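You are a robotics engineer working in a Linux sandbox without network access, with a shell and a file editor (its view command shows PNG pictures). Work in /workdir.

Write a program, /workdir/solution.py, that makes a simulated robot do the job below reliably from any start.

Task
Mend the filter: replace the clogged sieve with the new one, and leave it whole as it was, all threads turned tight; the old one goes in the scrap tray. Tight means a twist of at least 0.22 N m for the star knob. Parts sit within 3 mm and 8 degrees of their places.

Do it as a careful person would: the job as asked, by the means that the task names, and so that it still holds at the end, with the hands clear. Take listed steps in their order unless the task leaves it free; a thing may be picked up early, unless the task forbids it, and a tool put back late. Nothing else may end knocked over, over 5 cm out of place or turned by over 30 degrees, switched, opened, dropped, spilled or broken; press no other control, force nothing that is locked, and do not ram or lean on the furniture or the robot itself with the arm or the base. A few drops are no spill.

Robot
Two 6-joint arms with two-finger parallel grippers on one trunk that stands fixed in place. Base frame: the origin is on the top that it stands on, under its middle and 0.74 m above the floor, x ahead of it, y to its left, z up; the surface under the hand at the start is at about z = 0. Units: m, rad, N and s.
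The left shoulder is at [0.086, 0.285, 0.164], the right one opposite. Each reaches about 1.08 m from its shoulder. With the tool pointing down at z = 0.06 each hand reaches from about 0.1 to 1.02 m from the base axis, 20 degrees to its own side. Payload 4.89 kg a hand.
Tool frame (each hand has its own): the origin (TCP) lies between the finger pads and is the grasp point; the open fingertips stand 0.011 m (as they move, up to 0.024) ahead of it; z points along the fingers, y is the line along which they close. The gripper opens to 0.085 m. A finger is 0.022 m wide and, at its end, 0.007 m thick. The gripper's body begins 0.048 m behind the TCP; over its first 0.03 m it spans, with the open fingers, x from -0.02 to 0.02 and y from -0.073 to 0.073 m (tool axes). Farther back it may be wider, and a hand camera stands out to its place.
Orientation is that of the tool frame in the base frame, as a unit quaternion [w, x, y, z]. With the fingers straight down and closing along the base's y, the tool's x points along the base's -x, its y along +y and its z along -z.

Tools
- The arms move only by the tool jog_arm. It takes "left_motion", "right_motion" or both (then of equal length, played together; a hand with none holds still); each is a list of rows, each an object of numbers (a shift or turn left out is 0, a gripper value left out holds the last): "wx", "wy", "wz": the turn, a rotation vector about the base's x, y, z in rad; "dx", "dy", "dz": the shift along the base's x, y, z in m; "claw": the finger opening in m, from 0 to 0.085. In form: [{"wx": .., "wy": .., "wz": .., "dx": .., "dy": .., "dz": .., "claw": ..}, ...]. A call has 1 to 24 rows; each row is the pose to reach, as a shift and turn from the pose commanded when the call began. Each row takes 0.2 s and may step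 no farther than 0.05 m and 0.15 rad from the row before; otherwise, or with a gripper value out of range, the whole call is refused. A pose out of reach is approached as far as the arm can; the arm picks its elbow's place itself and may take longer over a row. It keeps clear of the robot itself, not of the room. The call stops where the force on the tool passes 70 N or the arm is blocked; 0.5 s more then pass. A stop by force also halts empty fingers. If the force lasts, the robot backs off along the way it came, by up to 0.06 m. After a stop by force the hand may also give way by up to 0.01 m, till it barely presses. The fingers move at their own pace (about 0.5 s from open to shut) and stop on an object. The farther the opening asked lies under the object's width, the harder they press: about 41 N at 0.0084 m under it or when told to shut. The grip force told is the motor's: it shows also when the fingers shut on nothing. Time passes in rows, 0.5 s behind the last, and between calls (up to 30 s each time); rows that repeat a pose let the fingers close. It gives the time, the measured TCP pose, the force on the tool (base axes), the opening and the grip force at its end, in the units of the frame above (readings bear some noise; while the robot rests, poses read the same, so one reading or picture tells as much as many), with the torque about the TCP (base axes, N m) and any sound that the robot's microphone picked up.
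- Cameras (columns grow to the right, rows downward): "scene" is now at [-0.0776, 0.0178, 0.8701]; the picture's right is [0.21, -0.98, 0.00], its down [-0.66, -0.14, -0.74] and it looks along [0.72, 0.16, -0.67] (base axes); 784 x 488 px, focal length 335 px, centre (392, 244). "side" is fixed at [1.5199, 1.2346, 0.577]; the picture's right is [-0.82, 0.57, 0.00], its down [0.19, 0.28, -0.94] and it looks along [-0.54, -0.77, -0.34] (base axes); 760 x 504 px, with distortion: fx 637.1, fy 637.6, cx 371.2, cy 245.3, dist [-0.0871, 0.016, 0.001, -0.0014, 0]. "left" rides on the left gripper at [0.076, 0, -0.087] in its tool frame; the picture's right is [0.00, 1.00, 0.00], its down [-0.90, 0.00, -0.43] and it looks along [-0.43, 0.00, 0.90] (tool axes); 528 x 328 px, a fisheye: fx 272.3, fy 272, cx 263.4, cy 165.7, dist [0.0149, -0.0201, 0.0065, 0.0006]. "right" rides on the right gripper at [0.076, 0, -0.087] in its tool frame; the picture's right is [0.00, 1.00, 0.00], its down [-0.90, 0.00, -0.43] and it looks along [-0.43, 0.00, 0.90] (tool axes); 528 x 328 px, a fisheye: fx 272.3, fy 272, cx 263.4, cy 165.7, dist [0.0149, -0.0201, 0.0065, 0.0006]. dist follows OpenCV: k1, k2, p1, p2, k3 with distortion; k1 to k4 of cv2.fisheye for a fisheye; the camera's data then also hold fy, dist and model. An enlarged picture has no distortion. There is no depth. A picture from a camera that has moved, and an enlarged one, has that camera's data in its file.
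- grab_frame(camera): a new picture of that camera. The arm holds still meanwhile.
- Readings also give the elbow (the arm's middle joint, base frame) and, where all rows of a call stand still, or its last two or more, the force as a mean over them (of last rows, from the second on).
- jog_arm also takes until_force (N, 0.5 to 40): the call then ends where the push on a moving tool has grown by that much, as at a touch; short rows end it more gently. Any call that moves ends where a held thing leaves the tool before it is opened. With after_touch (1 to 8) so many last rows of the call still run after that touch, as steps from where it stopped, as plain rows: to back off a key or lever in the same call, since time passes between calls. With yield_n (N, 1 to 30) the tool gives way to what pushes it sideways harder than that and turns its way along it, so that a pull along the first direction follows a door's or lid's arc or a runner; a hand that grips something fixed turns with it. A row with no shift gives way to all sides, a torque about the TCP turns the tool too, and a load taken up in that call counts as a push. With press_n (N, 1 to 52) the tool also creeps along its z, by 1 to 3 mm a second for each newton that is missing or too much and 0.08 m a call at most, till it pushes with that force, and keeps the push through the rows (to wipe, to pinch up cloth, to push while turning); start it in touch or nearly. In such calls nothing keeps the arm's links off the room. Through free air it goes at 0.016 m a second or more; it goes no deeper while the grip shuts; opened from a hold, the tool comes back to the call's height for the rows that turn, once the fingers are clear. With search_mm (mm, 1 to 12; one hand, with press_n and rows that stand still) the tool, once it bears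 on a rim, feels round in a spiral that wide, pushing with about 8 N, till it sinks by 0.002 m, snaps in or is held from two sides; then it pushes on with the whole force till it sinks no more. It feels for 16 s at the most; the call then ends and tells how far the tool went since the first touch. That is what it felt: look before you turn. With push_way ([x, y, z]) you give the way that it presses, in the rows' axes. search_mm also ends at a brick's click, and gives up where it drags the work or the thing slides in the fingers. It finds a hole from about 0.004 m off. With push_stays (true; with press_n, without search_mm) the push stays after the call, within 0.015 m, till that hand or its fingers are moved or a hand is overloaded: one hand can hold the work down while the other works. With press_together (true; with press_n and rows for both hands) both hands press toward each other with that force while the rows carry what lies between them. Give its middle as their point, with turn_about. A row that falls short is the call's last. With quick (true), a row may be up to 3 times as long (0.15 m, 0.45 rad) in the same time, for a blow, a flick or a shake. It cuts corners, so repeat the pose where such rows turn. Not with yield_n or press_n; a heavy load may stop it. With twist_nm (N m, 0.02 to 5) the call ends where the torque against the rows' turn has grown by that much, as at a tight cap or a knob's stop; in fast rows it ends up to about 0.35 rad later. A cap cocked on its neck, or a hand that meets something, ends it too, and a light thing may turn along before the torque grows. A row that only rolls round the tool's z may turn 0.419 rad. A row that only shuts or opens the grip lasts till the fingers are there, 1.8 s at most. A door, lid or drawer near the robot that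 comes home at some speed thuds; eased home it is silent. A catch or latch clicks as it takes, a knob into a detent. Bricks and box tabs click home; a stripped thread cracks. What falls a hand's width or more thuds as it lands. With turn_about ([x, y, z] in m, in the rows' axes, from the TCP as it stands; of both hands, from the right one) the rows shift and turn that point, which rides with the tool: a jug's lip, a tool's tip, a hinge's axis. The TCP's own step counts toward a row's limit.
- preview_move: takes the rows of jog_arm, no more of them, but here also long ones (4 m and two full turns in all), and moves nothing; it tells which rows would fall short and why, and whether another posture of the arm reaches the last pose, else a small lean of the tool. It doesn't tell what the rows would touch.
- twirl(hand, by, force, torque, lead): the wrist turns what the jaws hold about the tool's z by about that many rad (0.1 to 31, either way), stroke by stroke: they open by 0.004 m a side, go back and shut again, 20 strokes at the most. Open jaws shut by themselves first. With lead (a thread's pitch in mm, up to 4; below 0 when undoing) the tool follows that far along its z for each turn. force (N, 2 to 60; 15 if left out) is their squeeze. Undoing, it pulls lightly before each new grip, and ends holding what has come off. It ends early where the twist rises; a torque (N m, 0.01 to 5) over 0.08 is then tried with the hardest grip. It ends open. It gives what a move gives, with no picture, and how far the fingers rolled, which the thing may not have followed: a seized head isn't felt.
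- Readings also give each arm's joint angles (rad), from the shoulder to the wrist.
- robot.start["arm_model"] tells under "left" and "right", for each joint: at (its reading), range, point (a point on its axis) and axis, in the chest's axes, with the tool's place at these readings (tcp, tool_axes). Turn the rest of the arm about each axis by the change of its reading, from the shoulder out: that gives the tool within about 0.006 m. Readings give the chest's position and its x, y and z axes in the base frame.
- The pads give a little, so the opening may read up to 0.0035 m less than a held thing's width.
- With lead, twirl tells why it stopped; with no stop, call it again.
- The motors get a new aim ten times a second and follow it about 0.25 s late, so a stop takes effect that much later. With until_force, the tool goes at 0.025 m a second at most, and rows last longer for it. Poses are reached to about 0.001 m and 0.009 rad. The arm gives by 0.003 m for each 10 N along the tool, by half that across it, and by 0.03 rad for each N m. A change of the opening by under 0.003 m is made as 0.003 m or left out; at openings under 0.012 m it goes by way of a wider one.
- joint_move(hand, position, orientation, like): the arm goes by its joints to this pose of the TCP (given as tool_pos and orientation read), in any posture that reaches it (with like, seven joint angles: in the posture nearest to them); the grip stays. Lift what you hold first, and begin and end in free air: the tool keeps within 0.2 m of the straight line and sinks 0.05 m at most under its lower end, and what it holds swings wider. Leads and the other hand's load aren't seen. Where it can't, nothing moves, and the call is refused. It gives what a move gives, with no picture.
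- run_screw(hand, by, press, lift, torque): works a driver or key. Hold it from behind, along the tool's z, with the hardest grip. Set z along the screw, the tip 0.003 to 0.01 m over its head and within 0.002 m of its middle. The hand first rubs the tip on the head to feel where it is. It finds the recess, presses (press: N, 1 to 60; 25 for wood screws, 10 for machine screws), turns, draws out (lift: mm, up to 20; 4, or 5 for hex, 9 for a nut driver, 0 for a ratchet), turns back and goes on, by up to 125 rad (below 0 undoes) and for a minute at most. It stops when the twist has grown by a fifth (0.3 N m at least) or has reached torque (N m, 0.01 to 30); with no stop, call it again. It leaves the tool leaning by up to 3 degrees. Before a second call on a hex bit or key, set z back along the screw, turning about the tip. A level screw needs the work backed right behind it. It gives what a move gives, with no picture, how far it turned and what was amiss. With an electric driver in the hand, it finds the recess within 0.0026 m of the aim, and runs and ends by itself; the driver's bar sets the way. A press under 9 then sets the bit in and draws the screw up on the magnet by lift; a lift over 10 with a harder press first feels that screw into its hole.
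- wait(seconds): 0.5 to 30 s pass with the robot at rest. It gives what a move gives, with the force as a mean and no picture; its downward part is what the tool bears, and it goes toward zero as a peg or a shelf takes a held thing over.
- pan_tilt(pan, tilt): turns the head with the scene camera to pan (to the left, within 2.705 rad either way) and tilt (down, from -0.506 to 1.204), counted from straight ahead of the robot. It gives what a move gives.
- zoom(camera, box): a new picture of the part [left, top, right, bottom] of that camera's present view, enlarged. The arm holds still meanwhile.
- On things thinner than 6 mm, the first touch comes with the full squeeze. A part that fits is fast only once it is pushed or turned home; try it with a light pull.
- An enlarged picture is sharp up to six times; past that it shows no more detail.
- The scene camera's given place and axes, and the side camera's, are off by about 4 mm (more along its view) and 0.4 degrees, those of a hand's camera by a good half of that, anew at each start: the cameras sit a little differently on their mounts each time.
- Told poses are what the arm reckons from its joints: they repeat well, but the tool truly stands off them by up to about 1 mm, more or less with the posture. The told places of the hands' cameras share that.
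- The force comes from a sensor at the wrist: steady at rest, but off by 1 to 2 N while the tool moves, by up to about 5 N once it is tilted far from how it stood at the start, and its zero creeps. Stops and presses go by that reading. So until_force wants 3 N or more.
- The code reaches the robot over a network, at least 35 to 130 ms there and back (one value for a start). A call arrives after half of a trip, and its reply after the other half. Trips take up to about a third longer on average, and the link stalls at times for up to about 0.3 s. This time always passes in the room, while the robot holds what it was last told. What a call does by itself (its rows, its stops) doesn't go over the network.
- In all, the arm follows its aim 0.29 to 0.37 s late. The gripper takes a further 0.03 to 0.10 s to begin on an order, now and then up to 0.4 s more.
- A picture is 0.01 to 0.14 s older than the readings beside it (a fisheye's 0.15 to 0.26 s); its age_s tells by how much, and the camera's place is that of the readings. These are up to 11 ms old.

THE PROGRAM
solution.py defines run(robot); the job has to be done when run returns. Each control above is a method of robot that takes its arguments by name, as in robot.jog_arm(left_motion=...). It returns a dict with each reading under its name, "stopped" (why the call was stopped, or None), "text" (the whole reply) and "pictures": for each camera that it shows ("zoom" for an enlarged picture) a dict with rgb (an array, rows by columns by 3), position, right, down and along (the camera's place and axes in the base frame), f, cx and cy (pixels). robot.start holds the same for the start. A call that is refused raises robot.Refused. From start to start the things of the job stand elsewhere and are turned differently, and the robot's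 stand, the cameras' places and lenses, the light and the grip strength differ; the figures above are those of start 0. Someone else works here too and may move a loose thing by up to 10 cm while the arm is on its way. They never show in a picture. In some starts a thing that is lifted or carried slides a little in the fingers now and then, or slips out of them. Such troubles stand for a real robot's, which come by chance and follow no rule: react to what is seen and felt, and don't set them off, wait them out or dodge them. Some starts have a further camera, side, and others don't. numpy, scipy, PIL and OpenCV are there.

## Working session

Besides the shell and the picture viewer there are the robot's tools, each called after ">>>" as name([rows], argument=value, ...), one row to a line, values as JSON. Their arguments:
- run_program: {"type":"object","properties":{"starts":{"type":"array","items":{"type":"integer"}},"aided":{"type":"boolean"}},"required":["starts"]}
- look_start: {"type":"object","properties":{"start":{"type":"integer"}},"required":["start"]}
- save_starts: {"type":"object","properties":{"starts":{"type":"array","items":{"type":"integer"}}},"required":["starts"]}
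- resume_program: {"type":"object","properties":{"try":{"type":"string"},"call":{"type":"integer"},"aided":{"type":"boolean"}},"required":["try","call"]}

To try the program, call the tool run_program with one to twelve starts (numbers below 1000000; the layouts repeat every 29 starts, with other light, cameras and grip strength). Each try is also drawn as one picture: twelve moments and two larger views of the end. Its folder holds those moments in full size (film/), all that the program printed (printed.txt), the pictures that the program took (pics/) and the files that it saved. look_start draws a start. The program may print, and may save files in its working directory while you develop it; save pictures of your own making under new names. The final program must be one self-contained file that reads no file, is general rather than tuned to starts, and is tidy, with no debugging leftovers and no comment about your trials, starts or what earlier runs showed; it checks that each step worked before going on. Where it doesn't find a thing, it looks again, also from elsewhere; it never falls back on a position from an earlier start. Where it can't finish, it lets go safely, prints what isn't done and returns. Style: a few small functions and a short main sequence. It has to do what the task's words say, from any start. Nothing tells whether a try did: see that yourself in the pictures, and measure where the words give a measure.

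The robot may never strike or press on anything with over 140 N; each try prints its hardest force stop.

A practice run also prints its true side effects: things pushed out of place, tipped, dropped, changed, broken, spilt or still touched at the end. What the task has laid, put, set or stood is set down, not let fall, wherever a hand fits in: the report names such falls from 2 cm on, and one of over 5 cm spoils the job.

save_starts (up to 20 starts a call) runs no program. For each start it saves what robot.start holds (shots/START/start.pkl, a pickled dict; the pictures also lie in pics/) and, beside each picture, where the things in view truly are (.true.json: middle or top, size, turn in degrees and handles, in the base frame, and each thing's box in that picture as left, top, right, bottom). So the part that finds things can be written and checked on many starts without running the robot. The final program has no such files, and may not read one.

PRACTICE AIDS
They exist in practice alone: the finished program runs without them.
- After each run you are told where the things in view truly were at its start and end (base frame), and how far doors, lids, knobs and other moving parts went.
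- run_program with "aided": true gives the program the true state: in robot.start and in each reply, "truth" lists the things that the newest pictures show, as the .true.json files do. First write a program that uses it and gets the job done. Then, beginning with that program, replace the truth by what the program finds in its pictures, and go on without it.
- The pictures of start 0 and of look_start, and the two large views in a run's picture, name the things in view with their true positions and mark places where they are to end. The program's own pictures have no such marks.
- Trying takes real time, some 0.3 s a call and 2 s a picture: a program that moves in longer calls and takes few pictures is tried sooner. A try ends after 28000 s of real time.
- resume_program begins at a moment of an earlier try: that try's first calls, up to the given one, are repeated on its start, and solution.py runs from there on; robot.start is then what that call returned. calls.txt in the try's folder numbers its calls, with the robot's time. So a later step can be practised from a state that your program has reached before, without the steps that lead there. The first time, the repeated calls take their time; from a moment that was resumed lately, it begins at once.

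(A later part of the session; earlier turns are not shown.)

```bash
cd /workdir; cat > summ.py <<'E'
import pickle, json, glob, numpy as np
for s in range(29):
    st=pickle.load(open(f'shots/{s}/start.pkl','rb'))
    th={}
    for f in glob.glob(f'shots/{s}/pics/*.true.json'):
        for t in json.load(open(f))['things']: th[t['name']]=t
    print('==',s,list(st['pictures']), st['left_tool_pos'], st['right_tool_pos'], st['head pan, tilt'], st['chest position'])
    for n,t in th.items():
        print('    ',n,t.get('centre',t.get('top')),t['size'],t['yaw'],t.get('foot_top_z'), {k:v for k,v in t.items() if k not in('name','centre','top','size','yaw','foot_top_z','box','tilt')})
E
python3 summ.py
```

```text
== 0 ['scene', 'right', 'left', 'side'] [0.6014, 0.3892, 0.3216] [0.5585, -0.0551, 0.351] [0.213, 0.737] [-0.0001, 0.0002, 0.1641]
     new sieve [0.781, 0.002, 0.026] [0.066, 0.066, 0.052] 71.0 [0.0, 0.052] {}
     coarse strainer [0.86, 0.21, 0.075] [0.078, 0.078, 0.018] 90.0 [0.066, 0.084] {}
     splash baffle [0.86, 0.21, 0.093] [0.06, 0.06, 0.018] 90.0 [0.084, 0.102] {}
     filter lid [0.86, 0.21, 0.099] [0.098, 0.098, 0.042] 90.0 [0.078, 0.12] {}
     star knob [0.86, 0.21, 0.131] [0.041, 0.036, 0.021] 90.0 [0.12, 0.141] {}
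     scrap tray [0.926, 0.465, 0.004] [0.124, 0.114] 94.0 None {}
     leaflet [0.557, 0.242, 0.133] [0.42, 0.193, 0.265] 94.0 [0.0, 0.265] {}
     mask box [0.48, -0.29, 0.04] [0.18, 0.1, 0.08] 94.0 [0.0, 0.08] {}
     suction filter [0.86, 0.21, 0.067] [0.16, 0.124, 0.134] 90.0 [0.0, 0.134] {}
== 1 ['scene', 'right', 'left', 'side'] [0.5271, 0.4547, 0.3591] [0.558, -0.0594, 0.3336] [0.098, 0.766] [0.0001, -0.0, 0.164]
     new sieve [1.003, 0.014, 0.026] [0.066, 0.066, 0.052] 44.0 [0.0, 0.052] {}
     splash baffle [0.86, 0.21, 0.093] [0.06, 0.06, 0.018] 90.0 [0.084, 0.102] {}
     filter lid [0.86, 0.21, 0.099] [0.098, 0.098, 0.042] 90.0 [0.078, 0.12] {}
     star knob [0.86, 0.21, 0.131] [0.041, 0.036, 0.021] 90.0 [0.12, 0.141] {}
     scrap tray [0.946, 0.415, 0.004] [0.124, 0.114] 71.0 None {}
     leaflet [0.564, 0.295, 0.133] [0.42, 0.193, 0.265] 74.0 [0.0, 0.265] {}
     mask box [0.48, -0.29, 0.04] [0.18, 0.1, 0.08] 94.0 [0.0, 0.08] {}
== 2 ['scene', 'right', 'left', 'side'] [0.5304, 0.4156, 0.3172] [0.4623, -0.1087, 0.3772] [0.182, 0.684] [0.0001, 0.0001, 0.1639]
     new sieve [0.906, 0.037, 0.026] [0.066, 0.066, 0.052] -34.0 [0.0, 0.052] {}
     coarse strainer [0.86, 0.21, 0.075] [0.078, 0.078, 0.018] 90.0 [0.066, 0.084] {}
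     splash baffle [0.86, 0.21, 0.093] [0.06, 0.06, 0.018] 90.0 [0.084, 0.102] {}
     filter lid [0.86, 0.21, 0.099] [0.098, 0.098, 0.042] 90.0 [0.078, 0.12] {}
     star knob [0.86, 0.21, 0.131] [0.041, 0.036, 0.021] 90.0 [0.12, 0.141] {}
     scrap tray [0.962, 0.396, 0.004] [0.124, 0.114] 115.0 None {}
     leaflet [0.513, 0.154, 0.133] [0.42, 0.193, 0.265] 92.0 [0.0, 0.265] {}
     mask box [0.48, -0.29, 0.04] [0.18, 0.1, 0.08] 94.0 [0.0, 0.08] {}
== 3 ['scene', 'right', 'left', 'side'] [0.4739, 0.3831, 0.365] [0.5499, -0.1121, 0.3146] [0.199, 0.684] [-0.0, -0.0001, 0.1638]
     new sieve [0.985, 0.043, 0.026] [0.066, 0.066, 0.052] 19.0 [0.0, 0.052] {}
     coarse strainer [0.86, 0.21, 0.075] [0.078, 0.078, 0.018] 90.0 [0.066, 0.084] {}
     splash baffle [0.86, 0.21, 0.093] [0.06, 0.06, 0.018] 90.0 [0.084, 0.102] {}
     filter lid [0.86, 0.21, 0.099] [0.098, 0.098, 0.042] 90.0 [0.078, 0.12] {}
     star knob [0.86, 0.21, 0.131] [0.041, 0.036, 0.021] 90.0 [0.12, 0.141] {}
     scrap tray [0.927, 0.411, 0.004] [0.124, 0.114] 88.0 None {}
     leaflet [0.586, 0.279, 0.133] [0.42, 0.193, 0.265] 88.0 [0.0, 0.265] {}
     mask box [0.48, -0.29, 0.04] [0.18, 0.1, 0.08] 94.0 [0.0, 0.08] {}
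== 4 ['scene', 'right', 'left', 'side'] [0.6043, 0.3816, 0.3772] [0.4692, -0.0733, 0.3898] [0.159, 0.709] [0.0, 0.0002, 0.1639]
     new sieve [0.959, -0.044, 0.026] [0.066, 0.066, 0.052] -97.0 [0.0, 0.052] {}
     coarse strainer [0.86, 0.21, 0.075] [0.078, 0.078, 0.018] 90.0 [0.066, 0.084] {}
     splash baffle [0.86, 0.21, 0.093] [0.06, 0.06, 0.018] 90.0 [0.084, 0.102] {}
     filter lid [0.86, 0.21, 0.099] [0.098, 0.098, 0.042] 90.0 [0.078, 0.12] {}
     star knob [0.86, 0.21, 0.131] [0.041, 0.036, 0.021] 90.0 [0.12, 0.141] {}
     scrap tray [0.926, 0.402, 0.004] [0.124, 0.114] 76.0 None {}
     leaflet [0.617, 0.2, 0.133] [0.42, 0.193, 0.265] 85.0 [0.0, 0.265] {}
     mask box [0.48, -0.29, 0.04] [0.18, 0.1, 0.08] 94.0 [0.0, 0.08] {}
== 5 ['scene', 'right', 'left', 'side'] [0.6189, 0.5121, 0.3206] [0.462, -0.1109, 0.3827] [0.396, 0.829] [-0.0001, 0.0002, 0.1641]
     new sieve [0.999, 0.019, 0.026] [0.066, 0.066, 0.052] -8.0 [0.0, 0.052] {}
     coarse strainer [0.86, 0.21, 0.075] [0.078, 0.078, 0.018] 90.0 [0.066, 0.084] {}
     splash baffle [0.86, 0.21, 0.093] [0.06, 0.06, 0.018] 90.0 [0.084, 0.102] {}
     filter lid [0.86, 0.21, 0.099] [0.098, 0.098, 0.042] 90.0 [0.078, 0.12] {}
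     star knob [0.86, 0.21, 0.131] [0.041, 0.036, 0.021] 90.0 [0.12, 0.141] {}
     scrap tray [0.878, 0.429, 0.014] [0.13, 0.12, 0.028] 72.0 [0.0, 0.028] {}
     mask box [0.48, -0.29, 0.04] [0.18, 0.1, 0.08] 94.0 [0.0, 0.08] {}
     leaflet [0.571, 0.159, 0.133] [0.42, 0.193, 0.265] 100.0 [0.0, 0.265] {}
== 6 ['scene', 'right', 'left', 'side'] [0.4173, 0.3753, 0.393] [0.5599, -0.0383, 0.3036] [0.606, 0.63] [-0.0001, 0.0001, 0.1639]
     new sieve [0.766, 0.055, 0.026] [0.066, 0.066, 0.052] -74.0 [0.0, 0.052] {}
     coarse strainer [0.86, 0.21, 0.075] [0.078, 0.078, 0.018] 90.0 [0.066, 0.084] {}
     splash baffle [0.86, 0.21, 0.093] [0.06, 0.06, 0.018] 90.0 [0.084, 0.102] {}
     filter lid [0.86, 0.21, 0.099] [0.098, 0.098, 0.042] 90.0 [0.078, 0.12] {}
     star knob [0.86, 0.21, 0.131] [0.041, 0.036, 0.021] 90.0 [0.12, 0.141] {}
     scrap tray [0.823, 0.418, 0.004] [0.124, 0.114] 100.0 None {}
     leaflet [0.583, 0.169, 0.133] [0.42, 0.193, 0.265] 94.0 [0.0, 0.265] {}
     mask box [0.48, -0.29, 0.04] [0.18, 0.1, 0.08] 94.0 [0.0, 0.08] {}
== 7 ['scene', 'right', 'left', 'side'] [0.5222, 0.4369, 0.3565] [0.5576, -0.0571, 0.3039] [0.518, 0.564] [0.0001, 0.0001, 0.164]
     new sieve [0.917, 0.044, 0.026] [0.066, 0.066, 0.052] -87.0 [0.0, 0.052] {}
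     coarse strainer [0.86, 0.21, 0.075] [0.078, 0.078, 0.018] 90.0 [0.066, 0.084] {}
     splash baffle [0.86, 0.21, 0.093] [0.06, 0.06, 0.018] 90.0 [0.084, 0.102] {}
     filter lid [0.86, 0.21, 0.099] [0.098, 0.098, 0.042] 90.0 [0.078, 0.12] {}
     star knob [0.86, 0.21, 0.131] [0.041, 0.036, 0.021] 90.0 [0.12, 0.141] {}
     scrap tray [0.821, 0.486, 0.004] [0.124, 0.114] 91.0 None {}
     leaflet [0.615, 0.106, 0.133] [0.42, 0.193, 0.265] 109.0 [0.0, 0.265] {}
     mask box [0.48, -0.29, 0.04] [0.18, 0.1, 0.08] 94.0 [0.0, 0.08] {}
== 8 ['scene', 'right', 'left', 'side'] [0.4688, 0.3689, 0.3259] [0.5493, -0.1133, 0.3431] [0.553, 0.675] [0.0001, -0.0001, 0.1638]
     new sieve [0.907, 0.065, 0.026] [0.066, 0.066, 0.052] 59.0 [0.0, 0.052] {}
     coarse strainer [0.86, 0.21, 0.075] [0.078, 0.078, 0.018] 90.0 [0.066, 0.084] {}
     splash baffle [0.86, 0.21, 0.093] [0.06, 0.06, 0.018] 90.0 [0.084, 0.102] {}
     filter lid [0.86, 0.21, 0.099] [0.098, 0.098, 0.042] 90.0 [0.078, 0.12] {}
     star knob [0.86, 0.21, 0.131] [0.041, 0.036, 0.021] 90.0 [0.12, 0.141] {}
     scrap tray [0.85, 0.505, 0.004] [0.124, 0.114] 53.0 None {}
     leaflet [0.538, 0.217, 0.133] [0.42, 0.193, 0.265] 89.0 [0.0, 0.265] {}
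     mask box [0.48, -0.29, 0.04] [0.18, 0.1, 0.08] 94.0 [0.0, 0.08] {}
== 9 ['scene', 'right', 'left', 'side'] [0.5806, 0.459, 0.3315] [0.55, -0.111, 0.3494] [0.155, 0.73] [0.0, 0.0, 0.1641]
     new sieve [0.864, 0.008, 0.026] [0.066, 0.066, 0.052] -124.0 [0.0, 0.052] {}
     coarse strainer [0.86, 0.21, 0.075] [0.078, 0.078, 0.018] 90.0 [0.066, 0.084] {}
     splash baffle [0.86, 0.21, 0.093] [0.06, 0.06, 0.018] 90.0 [0.084, 0.102] {}
     filter lid [0.86, 0.21, 0.099] [0.098, 0.098, 0.042] 90.0 [0.078, 0.12] {}
     star knob [0.86, 0.21, 0.131] [0.041, 0.036, 0.021] 90.0 [0.12, 0.141] {}
     scrap tray [0.847, 0.462, 0.014] [0.13, 0.12, 0.028] 73.0 [0.0, 0.028] {}
     leaflet [0.572, 0.334, 0.133] [0.42, 0.193, 0.265] 73.0 [0.0, 0.265] {}
     mask box [0.48, -0.29, 0.04] [0.18, 0.1, 0.08] 94.0 [0.0, 0.08] {}
== 10 ['scene', 'right', 'left', 'side'] [0.6343, 0.4043, 0.3168] [0.5529, -0.0948, 0.329] [0.152, 0.707] [0.0001, -0.0, 0.164]
     new sieve [0.928, 0.035, 0.026] [0.066, 0.066, 0.052] 178.0 [0.0, 0.052] {}
     coarse strainer [0.86, 0.21, 0.075] [0.078, 0.078, 0.018] 90.0 [0.066, 0.084] {}
     splash baffle [0.86, 0.21, 0.093] [0.06, 0.06, 0.018] 90.0 [0.084, 0.102] {}
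     filter lid [0.86, 0.21, 0.099] [0.098, 0.098, 0.042] 90.0 [0.078, 0.12] {}
     star knob [0.86, 0.21, 0.131] [0.041, 0.036, 0.021] 90.0 [0.12, 0.141] {}
     scrap tray [0.956, 0.417, 0.014] [0.13, 0.12, 0.028] 122.0 [0.0, 0.028] {}
     leaflet [0.631, 0.308, 0.133] [0.42, 0.193, 0.265] 79.0 [0.0, 0.265] {}
     mask box [0.48, -0.29, 0.04] [0.18, 0.1, 0.08] 94.0 [0.0, 0.08] {}
     suction filter [0.86, 0.21, 0.067] [0.16, 0.124, 0.134] 90.0 [0.0, 0.134] {}
== 11 ['scene', 'right', 'left', 'side'] [0.5334, 0.4572, 0.3237] [0.4594, -0.1184, 0.3892] [0.155, 0.75] [0.0, 0.0, 0.1641]
     new sieve [1.002, 0.025, 0.026] [0.066, 0.066, 0.052] -32.0 [0.0, 0.052] {}
     coarse strainer [0.86, 0.21, 0.075] [0.078, 0.078, 0.018] 90.0 [0.066, 0.084] {}
     splash baffle [0.86, 0.21, 0.093] [0.06, 0.06, 0.018] 90.0 [0.084, 0.102] {}
     filter lid [0.86, 0.21, 0.099] [0.098, 0.098, 0.042] 90.0 [0.078, 0.12] {}
     star knob [0.86, 0.21, 0.131] [0.041, 0.036, 0.021] 90.0 [0.12, 0.141] {}
     scrap tray [0.866, 0.44, 0.004] [0.124, 0.114] 64.0 None {}
     mask box [0.48, -0.29, 0.04] [0.18, 0.1, 0.08] 94.0 [0.0, 0.08] {}
     leaflet [0.541, 0.144, 0.133] [0.42, 0.193, 0.265] 86.0 [0.0, 0.265] {}
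== 12 ['scene', 'right', 'left', 'side'] [0.5862, 0.4538, 0.3047] [0.462, -0.1102, 0.3776] [0.52, 0.777] [-0.0001, 0.0, 0.164]
     new sieve [0.88, 0.029, 0.026] [0.066, 0.066, 0.052] -86.0 [0.0, 0.052] {}
     coarse strainer [0.86, 0.21, 0.075] [0.078, 0.078, 0.018] 90.0 [0.066, 0.084] {}
     splash baffle [0.86, 0.21, 0.093] [0.06, 0.06, 0.018] 90.0 [0.084, 0.102] {}
     filter lid [0.86, 0.21, 0.099] [0.098, 0.098, 0.042] 90.0 [0.078, 0.12] {}
     star knob [0.86, 0.21, 0.131] [0.041, 0.036, 0.021] 90.0 [0.12, 0.141] {}
     scrap tray [0.824, 0.417, 0.014] [0.13, 0.12, 0.028] 53.0 [0.0, 0.028] {}
     leaflet [0.579, 0.253, 0.133] [0.42, 0.193, 0.265] 77.0 [0.0, 0.265] {}
     mask box [0.48, -0.29, 0.04] [0.18, 0.1, 0.08] 94.0 [0.0, 0.08] {}
== 13 ['scene', 'right', 'left', 'side'] [0.6011, 0.5122, 0.3334] [0.4744, -0.0296, 0.3939] [0.154, 0.649] [-0.0, 0.0001, 0.1641]
     new sieve [0.943, -0.024, 0.026] [0.066, 0.066, 0.052] 29.0 [0.0, 0.052] {}
     coarse strainer [0.86, 0.21, 0.075] [0.078, 0.078, 0.018] 90.0 [0.066, 0.084] {}
     splash baffle [0.86, 0.21, 0.093] [0.06, 0.06, 0.018] 90.0 [0.084, 0.102] {}
     filter lid [0.86, 0.21, 0.099] [0.098, 0.098, 0.042] 90.0 [0.078, 0.12] {}
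     star knob [0.86, 0.21, 0.131] [0.041, 0.036, 0.021] 90.0 [0.12, 0.141] {}
     scrap tray [0.845, 0.527, 0.014] [0.13, 0.12, 0.028] 61.0 [0.0, 0.028] {}
     leaflet [0.573, 0.146, 0.133] [0.42, 0.193, 0.265] 92.0 [0.0, 0.265] {}
     mask box [0.48, -0.29, 0.04] [0.18, 0.1, 0.08] 94.0 [0.0, 0.08] {}
== 14 ['scene', 'right', 'left', 'side'] [0.5378, 0.4366, 0.3769] [0.5464, -0.128, 0.3446] [0.347, 0.607] [-0.0001, -0.0001, 0.1639]
     new sieve [0.839, 0.074, 0.026] [0.066, 0.066, 0.052] 112.0 [0.0, 0.052] {}
     coarse strainer [0.86, 0.21, 0.075] [0.078, 0.078, 0.018] 90.0 [0.066, 0.084] {}
     splash baffle [0.86, 0.21, 0.093] [0.06, 0.06, 0.018] 90.0 [0.084, 0.102] {}
     filter lid [0.86, 0.21, 0.099] [0.098, 0.098, 0.042] 90.0 [0.078, 0.12] {}
     star knob [0.86, 0.21, 0.131] [0.041, 0.036, 0.021] 90.0 [0.12, 0.141] {}
     scrap tray [0.872, 0.49, 0.004] [0.124, 0.114] 115.0 None {}
     mask box [0.48, -0.29, 0.04] [0.18, 0.1, 0.08] 94.0 [0.0, 0.08] {}
     leaflet [0.516, 0.118, 0.133] [0.42, 0.193, 0.265] 92.0 [0.0, 0.265] {}
== 15 ['scene', 'right', 'left', 'side'] [0.5387, 0.4879, 0.3065] [0.5593, -0.0486, 0.3544] [0.183, 0.712] [-0.0001, -0.0001, 0.1641]
     new sieve [0.843, 0.03, 0.026] [0.066, 0.066, 0.052] -95.0 [0.0, 0.052] {}
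     coarse strainer [0.86, 0.26, 0.075] [0.078, 0.078, 0.018] 90.0 [0.066, 0.084] {}
     splash baffle [0.86, 0.26, 0.093] [0.06, 0.06, 0.018] 90.0 [0.084, 0.102] {}
     filter lid [0.86, 0.26, 0.099] [0.098, 0.098, 0.042] 90.0 [0.078, 0.12] {}
     star knob [0.86, 0.26, 0.131] [0.041, 0.036, 0.021] 90.0 [0.12, 0.141] {}
     scrap tray [0.971, 0.493, 0.004] [0.124, 0.114] 85.0 None {}
     leaflet [0.596, 0.169, 0.133] [0.42, 0.193, 0.265] 72.0 [0.0, 0.265] {}
     mask box [0.48, -0.24, 0.04] [0.18, 0.1, 0.08] 94.0 [0.0, 0.08] {}
== 16 ['scene', 'right', 'left', 'side'] [0.562, 0.3536, 0.3903] [0.5582, -0.0506, 0.3182] [0.188, 0.73] [-0.0004, -0.0001, 0.1639]
     new sieve [0.825, 0.037, 0.026] [0.066, 0.066, 0.052] -154.0 [0.0, 0.052] {}
     coarse strainer [0.86, 0.21, 0.075] [0.078, 0.078, 0.018] 90.0 [0.066, 0.084] {}
     splash baffle [0.86, 0.21, 0.093] [0.06, 0.06, 0.018] 90.0 [0.084, 0.102] {}
     filter lid [0.86, 0.21, 0.099] [0.098, 0.098, 0.042] 90.0 [0.078, 0.12] {}
     star knob [0.86, 0.21, 0.131] [0.041, 0.036, 0.021] 90.0 [0.12, 0.141] {}
     scrap tray [0.816, 0.404, 0.004] [0.124, 0.114] 121.0 None {}
     leaflet [0.52, 0.259, 0.133] [0.42, 0.193, 0.265] 93.0 [0.0, 0.265] {}
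     mask box [0.48, -0.29, 0.04] [0.18, 0.1, 0.08] 94.0 [0.0, 0.08] {}
== 17 ['scene', 'right', 'left', 'side'] [0.5209, 0.3468, 0.3741] [0.5468, -0.1257, 0.344] [0.267, 0.717] [0.0001, -0.0, 0.1637]
     new sieve [1.013, -0.049, 0.026] [0.066, 0.066, 0.052] 6.0 [0.0, 0.052] {}
     coarse strainer [0.86, 0.21, 0.075] [0.078, 0.078, 0.018] 90.0 [0.066, 0.084] {}
     splash baffle [0.86, 0.21, 0.093] [0.06, 0.06, 0.018] 90.0 [0.084, 0.102] {}
     filter lid [0.86, 0.21, 0.099] [0.098, 0.098, 0.042] 90.0 [0.078, 0.12] {}
     star knob [0.86, 0.21, 0.131] [0.041, 0.036, 0.021] 90.0 [0.12, 0.141] {}
     scrap tray [0.853, 0.458, 0.004] [0.124, 0.114] 122.0 None {}
     leaflet [0.591, 0.3, 0.133] [0.42, 0.193, 0.265] 83.0 [0.0, 0.265] {}
     mask box [0.48, -0.29, 0.04] [0.18, 0.1, 0.08] 94.0 [0.0, 0.08] {}
== 18 ['scene', 'right', 'left', 'side'] [0.6175, 0.4934, 0.3083] [0.5497, -0.1134, 0.2978] [0.316, 0.592] [0.0, 0.0001, 0.1641]
     new sieve [0.878, -0.077, 0.026] [0.066, 0.066, 0.052] -52.0 [0.0, 0.052] {}
     coarse strainer [0.86, 0.21, 0.075] [0.078, 0.078, 0.018] 90.0 [0.066, 0.084] {}
     splash baffle [0.86, 0.21, 0.093] [0.06, 0.06, 0.018] 90.0 [0.084, 0.102] {}
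     filter lid [0.86, 0.21, 0.099] [0.098, 0.098, 0.042] 90.0 [0.078, 0.12] {}
     star knob [0.86, 0.21, 0.131] [0.041, 0.036, 0.021] 90.0 [0.12, 0.141] {}
     scrap tray [0.908, 0.428, 0.014] [0.13, 0.12, 0.028] 62.0 [0.0, 0.028] {}
     mask box [0.48, -0.29, 0.04] [0.18, 0.1, 0.08] 94.0 [0.0, 0.08] {}
     leaflet [0.549, 0.192, 0.133] [0.42, 0.193, 0.265] 91.0 [0.0, 0.265] {}
== 19 ['scene', 'right', 'left', 'side'] [0.5769, 0.3991, 0.3737] [0.5428, -0.1411, 0.3657] [0.127, 0.717] [0.0001, -0.0002, 0.1639]
     new sieve [0.876, -0.102, 0.026] [0.066, 0.066, 0.052] -100.0 [0.0, 0.052] {}
     coarse strainer [0.86, 0.21, 0.075] [0.078, 0.078, 0.018] 90.0 [0.066, 0.084] {}
     splash baffle [0.86, 0.21, 0.093] [0.06, 0.06, 0.018] 90.0 [0.084, 0.102] {}
     filter lid [0.86, 0.21, 0.099] [0.098, 0.098, 0.042] 90.0 [0.078, 0.12] {}
     star knob [0.86, 0.21, 0.131] [0.041, 0.036, 0.021] 90.0 [0.12, 0.141] {}
     scrap tray [0.902, 0.51, 0.004] [0.124, 0.114] 93.0 None {}
     leaflet [0.605, 0.336, 0.133] [0.42, 0.193, 0.265] 91.0 [0.0, 0.265] {}
     mask box [0.48, -0.29, 0.04] [0.18, 0.1, 0.08] 94.0 [0.0, 0.08] {}
== 20 ['scene', 'right', 'left', 'side'] [0.5503, 0.4348, 0.3045] [0.5478, -0.1201, 0.3034] [0.185, 0.707] [-0.0, -0.0001, 0.1641]
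     new sieve [0.919, 0.007, 0.026] [0.066, 0.066, 0.052] -54.0 [0.0, 0.052] {}
     coarse strainer [0.86, 0.21, 0.075] [0.078, 0.078, 0.018] 90.0 [0.066, 0.084] {}
     splash baffle [0.86, 0.21, 0.093] [0.06, 0.06, 0.018] 90.0 [0.084, 0.102] {}
     filter lid [0.86, 0.21, 0.099] [0.098, 0.098, 0.042] 90.0 [0.078, 0.12] {}
     star knob [0.86, 0.21, 0.131] [0.041, 0.036, 0.021] 90.0 [0.12, 0.141] {}
     scrap tray [0.938, 0.45, 0.004] [0.124, 0.114] 100.0 None {}
     leaflet [0.654, 0.242, 0.133] [0.42, 0.193, 0.265] 97.0 [0.0, 0.265] {}
     mask box [0.48, -0.29, 0.04] [0.18, 0.1, 0.08] 94.0 [0.0, 0.08] {}
== 21 ['scene', 'right', 'left', 'side'] [0.6105, 0.3831, 0.3579] [0.5526, -0.0976, 0.2941] [0.407, 0.66] [-0.0002, 0.0, 0.1642]
     new sieve [1.0, -0.025, 0.026] [0.066, 0.066, 0.052] -156.0 [0.0, 0.052] {}
     coarse strainer [0.86, 0.21, 0.075] [0.078, 0.078, 0.018] 90.0 [0.066, 0.084] {}
     splash baffle [0.86, 0.21, 0.093] [0.06, 0.06, 0.018] 90.0 [0.084, 0.102] {}
     filter lid [0.86, 0.21, 0.099] [0.098, 0.098, 0.042] 90.0 [0.078, 0.12] {}
     star knob [0.86, 0.21, 0.131] [0.041, 0.036, 0.021] 90.0 [0.12, 0.141] {}
     scrap tray [0.843, 0.465, 0.014] [0.13, 0.12, 0.028] 82.0 [0.0, 0.028] {}
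     leaflet [0.559, 0.34, 0.133] [0.42, 0.193, 0.265] 98.0 [0.0, 0.265] {}
     mask box [0.48, -0.29, 0.04] [0.18, 0.1, 0.08] 94.0 [0.0, 0.08] {}
== 22 ['scene', 'right', 'left', 'side'] [0.4586, 0.3237, 0.3774] [0.5609, -0.0147, 0.3166] [0.332, 0.744] [0.0001, 0.0, 0.1639]
     new sieve [0.814, 0.029, 0.026] [0.066, 0.066, 0.052] -141.0 [0.0, 0.052] {}
     coarse strainer [0.86, 0.26, 0.075] [0.078, 0.078, 0.018] 90.0 [0.066, 0.084] {}
     splash baffle [0.86, 0.26, 0.093] [0.06, 0.06, 0.018] 90.0 [0.084, 0.102] {}
     filter lid [0.86, 0.26, 0.099] [0.098, 0.098, 0.042] 90.0 [0.078, 0.12] {}
     star knob [0.86, 0.26, 0.131] [0.041, 0.036, 0.021] 90.0 [0.12, 0.141] {}
     scrap tray [0.855, 0.485, 0.004] [0.124, 0.114] 122.0 None {}
     leaflet [0.627, 0.299, 0.133] [0.42, 0.193, 0.265] 97.0 [0.0, 0.265] {}
     mask box [0.48, -0.24, 0.04] [0.18, 0.1, 0.08] 94.0 [0.0, 0.08] {}
== 23 ['scene', 'right', 'left', 'side'] [0.6525, 0.4257, 0.3102] [0.5589, -0.0494, 0.3336] [0.082, 0.815] [0.0001, -0.0, 0.1639]
     new sieve [0.857, -0.007, 0.026] [0.066, 0.066, 0.052] 8.0 [0.0, 0.052] {}
     coarse strainer [0.86, 0.21, 0.075] [0.078, 0.078, 0.018] 90.0 [0.066, 0.084] {}
     splash baffle [0.86, 0.21, 0.093] [0.06, 0.06, 0.018] 90.0 [0.084, 0.102] {}
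     filter lid [0.86, 0.21, 0.099] [0.098, 0.098, 0.042] 90.0 [0.078, 0.12] {}
     star knob [0.86, 0.21, 0.131] [0.041, 0.036, 0.021] 90.0 [0.12, 0.141] {}
     scrap tray [0.83, 0.439, 0.014] [0.13, 0.12, 0.028] 71.0 [0.0, 0.028] {}
     leaflet [0.581, 0.123, 0.133] [0.42, 0.193, 0.265] 88.0 [0.0, 0.265] {}
     mask box [0.48, -0.29, 0.04] [0.18, 0.1, 0.08] 94.0 [0.0, 0.08] {}
     suction filter [0.86, 0.21, 0.067] [0.16, 0.124, 0.134] 90.0 [0.0, 0.134] {}
== 24 ['scene', 'right', 'left', 'side'] [0.5515, 0.4103, 0.3209] [0.5574, -0.0653, 0.3496] [0.414, 0.782] [-0.0001, -0.0, 0.164]
     new sieve [0.859, -0.035, 0.026] [0.066, 0.066, 0.052] 79.0 [0.0, 0.052] {}
     coarse strainer [0.86, 0.21, 0.075] [0.078, 0.078, 0.018] 90.0 [0.066, 0.084] {}
     splash baffle [0.86, 0.21, 0.093] [0.06, 0.06, 0.018] 90.0 [0.084, 0.102] {}
     filter lid [0.86, 0.21, 0.099] [0.098, 0.098, 0.042] 90.0 [0.078, 0.12] {}
     star knob [0.86, 0.21, 0.131] [0.041, 0.036, 0.021] 90.0 [0.12, 0.141] {}
     scrap tray [0.823, 0.419, 0.014] [0.13, 0.12, 0.028] 47.0 [0.0, 0.028] {}
     leaflet [0.509, 0.323, 0.133] [0.42, 0.193, 0.265] 89.0 [0.0, 0.265] {}
     mask box [0.48, -0.29, 0.04] [0.18, 0.1, 0.08] 94.0 [0.0, 0.08] {}
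== 25 ['scene', 'right', 'left', 'side'] [0.5701, 0.4758, 0.3165] [0.5563, -0.0719, 0.3687] [0.307, 0.635] [0.0001, 0.0001, 0.164]
     new sieve [0.904, -0.006, 0.026] [0.066, 0.066, 0.052] 53.0 [0.0, 0.052] {}
     coarse strainer [0.86, 0.21, 0.075] [0.078, 0.078, 0.018] 90.0 [0.066, 0.084] {}
     splash baffle [0.86, 0.21, 0.093] [0.06, 0.06, 0.018] 90.0 [0.084, 0.102] {}
     filter lid [0.86, 0.21, 0.099] [0.098, 0.098, 0.042] 90.0 [0.078, 0.12] {}
     star knob [0.86, 0.21, 0.131] [0.041, 0.036, 0.021] 90.0 [0.12, 0.141] {}
     scrap tray [0.873, 0.496, 0.014] [0.13, 0.12, 0.028] 93.0 [0.0, 0.028] {}
     leaflet [0.627, 0.27, 0.133] [0.42, 0.193, 0.265] 73.0 [0.0, 0.265] {}
     mask box [0.48, -0.29, 0.04] [0.18, 0.1, 0.08] 94.0 [0.0, 0.08] {}
== 26 ['scene', 'right', 'left', 'side'] [0.55, 0.4088, 0.3984] [0.5544, -0.0869, 0.3187] [0.18, 0.688] [0.0001, -0.0001, 0.164]
     new sieve [0.983, 0.053, 0.026] [0.066, 0.066, 0.052] -80.0 [0.0, 0.052] {}
     splash baffle [0.86, 0.21, 0.093] [0.06, 0.06, 0.018] 90.0 [0.084, 0.102] {}
     filter lid [0.86, 0.21, 0.099] [0.098, 0.098, 0.042] 90.0 [0.078, 0.12] {}
     star knob [0.86, 0.21, 0.131] [0.041, 0.036, 0.021] 90.0 [0.12, 0.141] {}
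     scrap tray [0.923, 0.434, 0.004] [0.124, 0.114] 83.0 None {}
     mask box [0.48, -0.29, 0.04] [0.18, 0.1, 0.08] 94.0 [0.0, 0.08] {}
     leaflet [0.61, 0.202, 0.133] [0.42, 0.193, 0.265] 110.0 [0.0, 0.265] {}
== 27 ['scene', 'right', 'left', 'side'] [0.5791, 0.4054, 0.3635] [0.5435, -0.139, 0.3296] [0.113, 0.716] [-0.0001, -0.0, 0.1641]
     new sieve [0.817, -0.013, 0.026] [0.066, 0.066, 0.052] 122.0 [0.0, 0.052] {}
     coarse strainer [0.86, 0.21, 0.075] [0.078, 0.078, 0.018] 90.0 [0.066, 0.084] {}
     splash baffle [0.86, 0.21, 0.093] [0.06, 0.06, 0.018] 90.0 [0.084, 0.102] {}
     filter lid [0.86, 0.21, 0.099] [0.098, 0.098, 0.042] 90.0 [0.078, 0.12] {}
     star knob [0.86, 0.21, 0.131] [0.041, 0.036, 0.021] 90.0 [0.12, 0.141] {}
     scrap tray [0.905, 0.428, 0.004] [0.124, 0.114] 89.0 None {}
     mask box [0.48, -0.29, 0.04] [0.18, 0.1, 0.08] 94.0 [0.0, 0.08] {}
     leaflet [0.607, 0.078, 0.133] [0.42, 0.193, 0.265] 83.0 [0.0, 0.265] {}
== 28 ['scene', 'right', 'left', 'side'] [0.5324, 0.4571, 0.3053] [0.5594, -0.0483, 0.3087] [0.49, 0.749] [-0.0001, 0.0, 0.164]
     new sieve [0.854, 0.025, 0.026] [0.066, 0.066, 0.052] 118.0 [0.0, 0.052] {}
     splash baffle [0.86, 0.21, 0.093] [0.06, 0.06, 0.018] 90.0 [0.084, 0.102] {}
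     filter lid [0.86, 0.21, 0.099] [0.098, 0.098, 0.042] 90.0 [0.078, 0.12] {}
     star knob [0.86, 0.21, 0.131] [0.041, 0.036, 0.021] 90.0 [0.12, 0.141] {}
     scrap tray [0.959, 0.403, 0.004] [0.124, 0.114] 49.0 None {}
     leaflet [0.55, 0.197, 0.133] [0.42, 0.193, 0.265] 104.0 [0.0, 0.265] {}
     mask box [0.48, -0.29, 0.04] [0.18, 0.1, 0.08] 94.0 [0.0, 0.08] {}
```

```bash
cd /workdir; mkdir -p view; python3 -c "
from PIL import Image
ims=[Image.open(f'shots/{s}/pics/000_side.png') for s in range(6)]
W=Image.new('RGB',(760*2,504*3))
for i,im in enumerate(ims): W.paste(im,((i%2)*760,(i//2)*504))
W.save('view/a.png')
ims=[Image.open(f'shots/{s}/pics/000_scene.png') for s in range(6)]
W=Image.new('RGB',(784*2,488*3))
for i,im in enumerate(ims): W.paste(im,((i%2)*784,(i//2)*488))
W.save('view/b.png')
"
```

```text
(no output)
```

View /workdir/view/a.png

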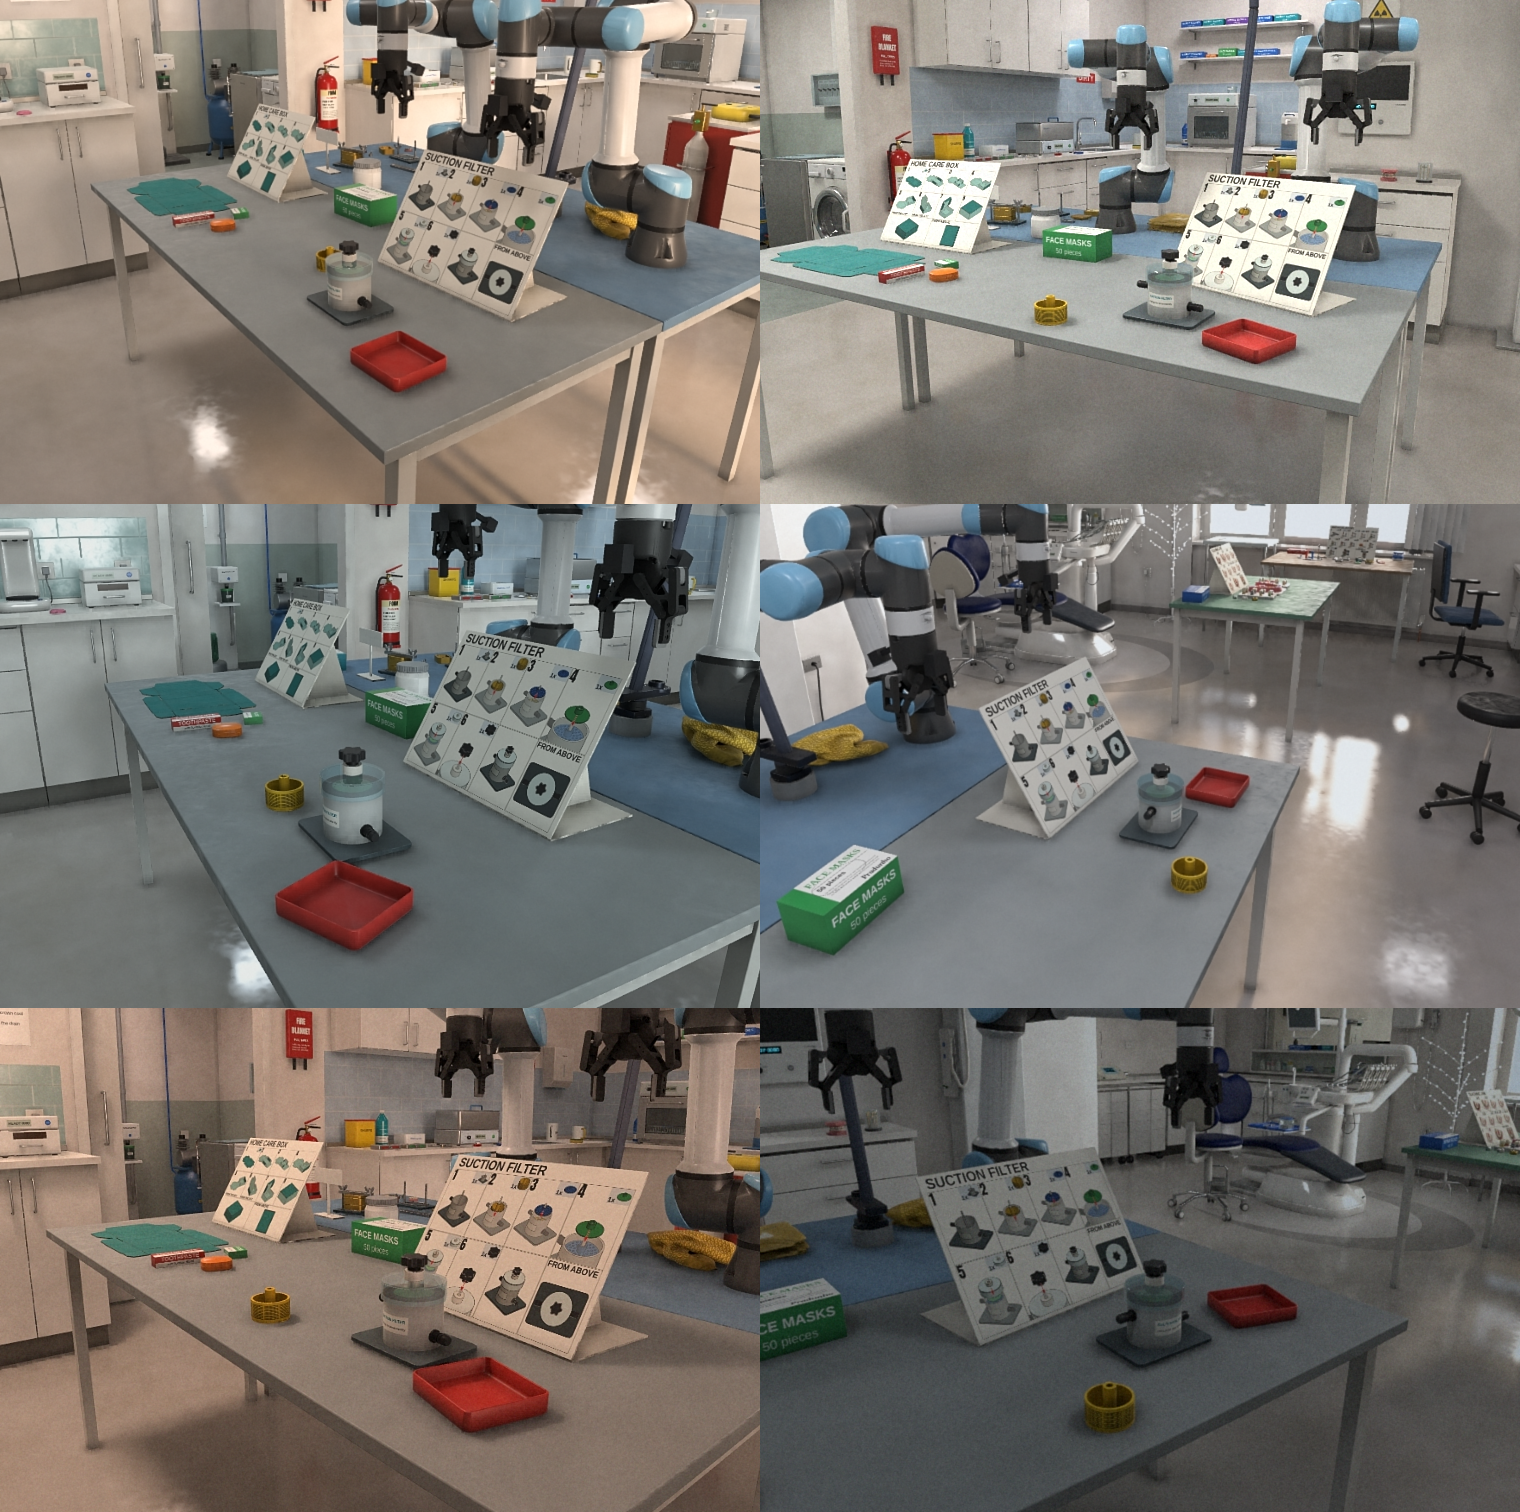

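View /workdir/view/b.png

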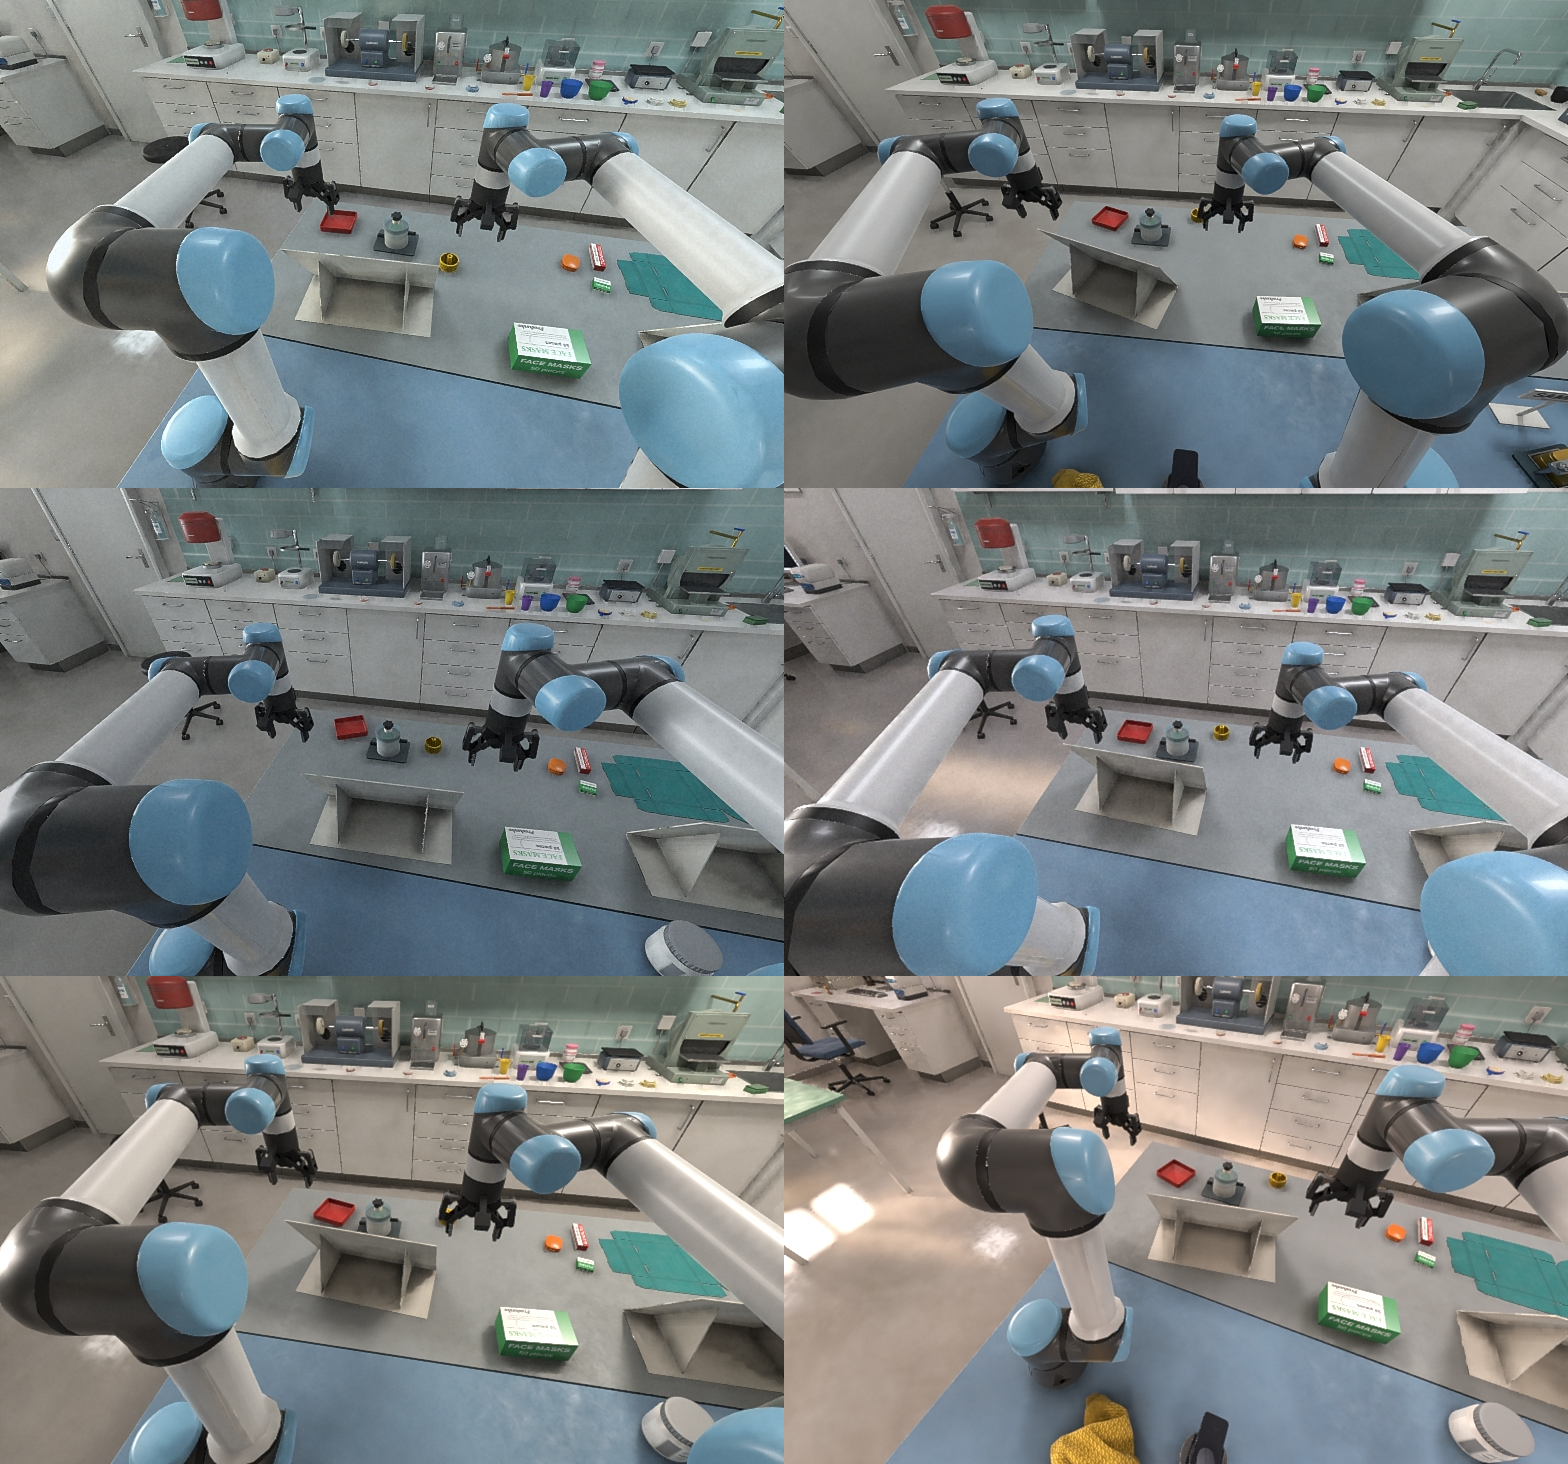

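```bash
cd /workdir; cat > solution.py <<'E'
import numpy as np
from scipy.spatial.transform import Rotation as R
def run(robot):
    s=robot.start
    r=robot.zoom(camera='side', box=[400,120,640,340])
    print(r['text'])
    print({k:(v if k!='rgb' else v.shape) for k,v in r['pictures']['zoom'].items()})
    r=robot.zoom(camera='side', box=[290,225,420,360])
    r=robot.zoom(camera='side', box=[240,250,330,320])
    r=robot.zoom(camera='side', box=[430,140,540,240])
    r=robot.zoom(camera='side', box=[520,150,630,250])
    r=robot.zoom(camera='side', box=[400,210,510,310])
    r=robot.zoom(camera='scene', box=[320,200,460,280])
    p=np.array(s['left_tool_pos'])
    for tgt in ([0.86,0.21,0.33],[0.86,0.21,0.2],[1.0,-0.05,0.3],[1.0,-0.05,0.05],[1.013,-0.049,0.15],[0.88,-0.1,0.05]):
        d=np.array(tgt)-p
        r=robot.preview_move(left_motion=[dict(dx=d[0],dy=d[1],dz=d[2])])
        print('L',tgt,r['text'])
    p2=np.array(s['right_tool_pos'])
    for tgt in ([0.86,0.21,0.33],[0.86,0.21,0.2],[0.86,0.26,0.2],[1.0,-0.05,0.3],[1.0,-0.05,0.05],[1.013,0.05,0.05],[0.88,-0.1,0.05]):
        d=np.array(tgt)-p2
        r=robot.preview_move(right_motion=[dict(dx=d[0],dy=d[1],dz=d[2])])
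        print('R',tgt,r['text'])
    d=np.array([0.86,0.21,0.33])-p
    r=robot.jog_arm(left_motion=[dict(dx=d[0]*k/10,dy=d[1]*k/10,dz=d[2]*k/10) for k in range(1,11)])
    print(r['text']); print(r.keys(), r['pictures'].keys())
    r=robot.grab_frame(camera='left')
    r=robot.jog_arm(left_motion=[dict(dz=-0.035*k) for k in range(1,5)])
    r=robot.grab_frame(camera='left')
    print(r['text'])
    r=robot.zoom(camera='left', box=[164,80,364,280])
    print({k:(v if k!='rgb' else v.shape) for k,v in r['pictures']['zoom'].items()})
    print(r.get('truth'))
E
```

```text
(no output)
```

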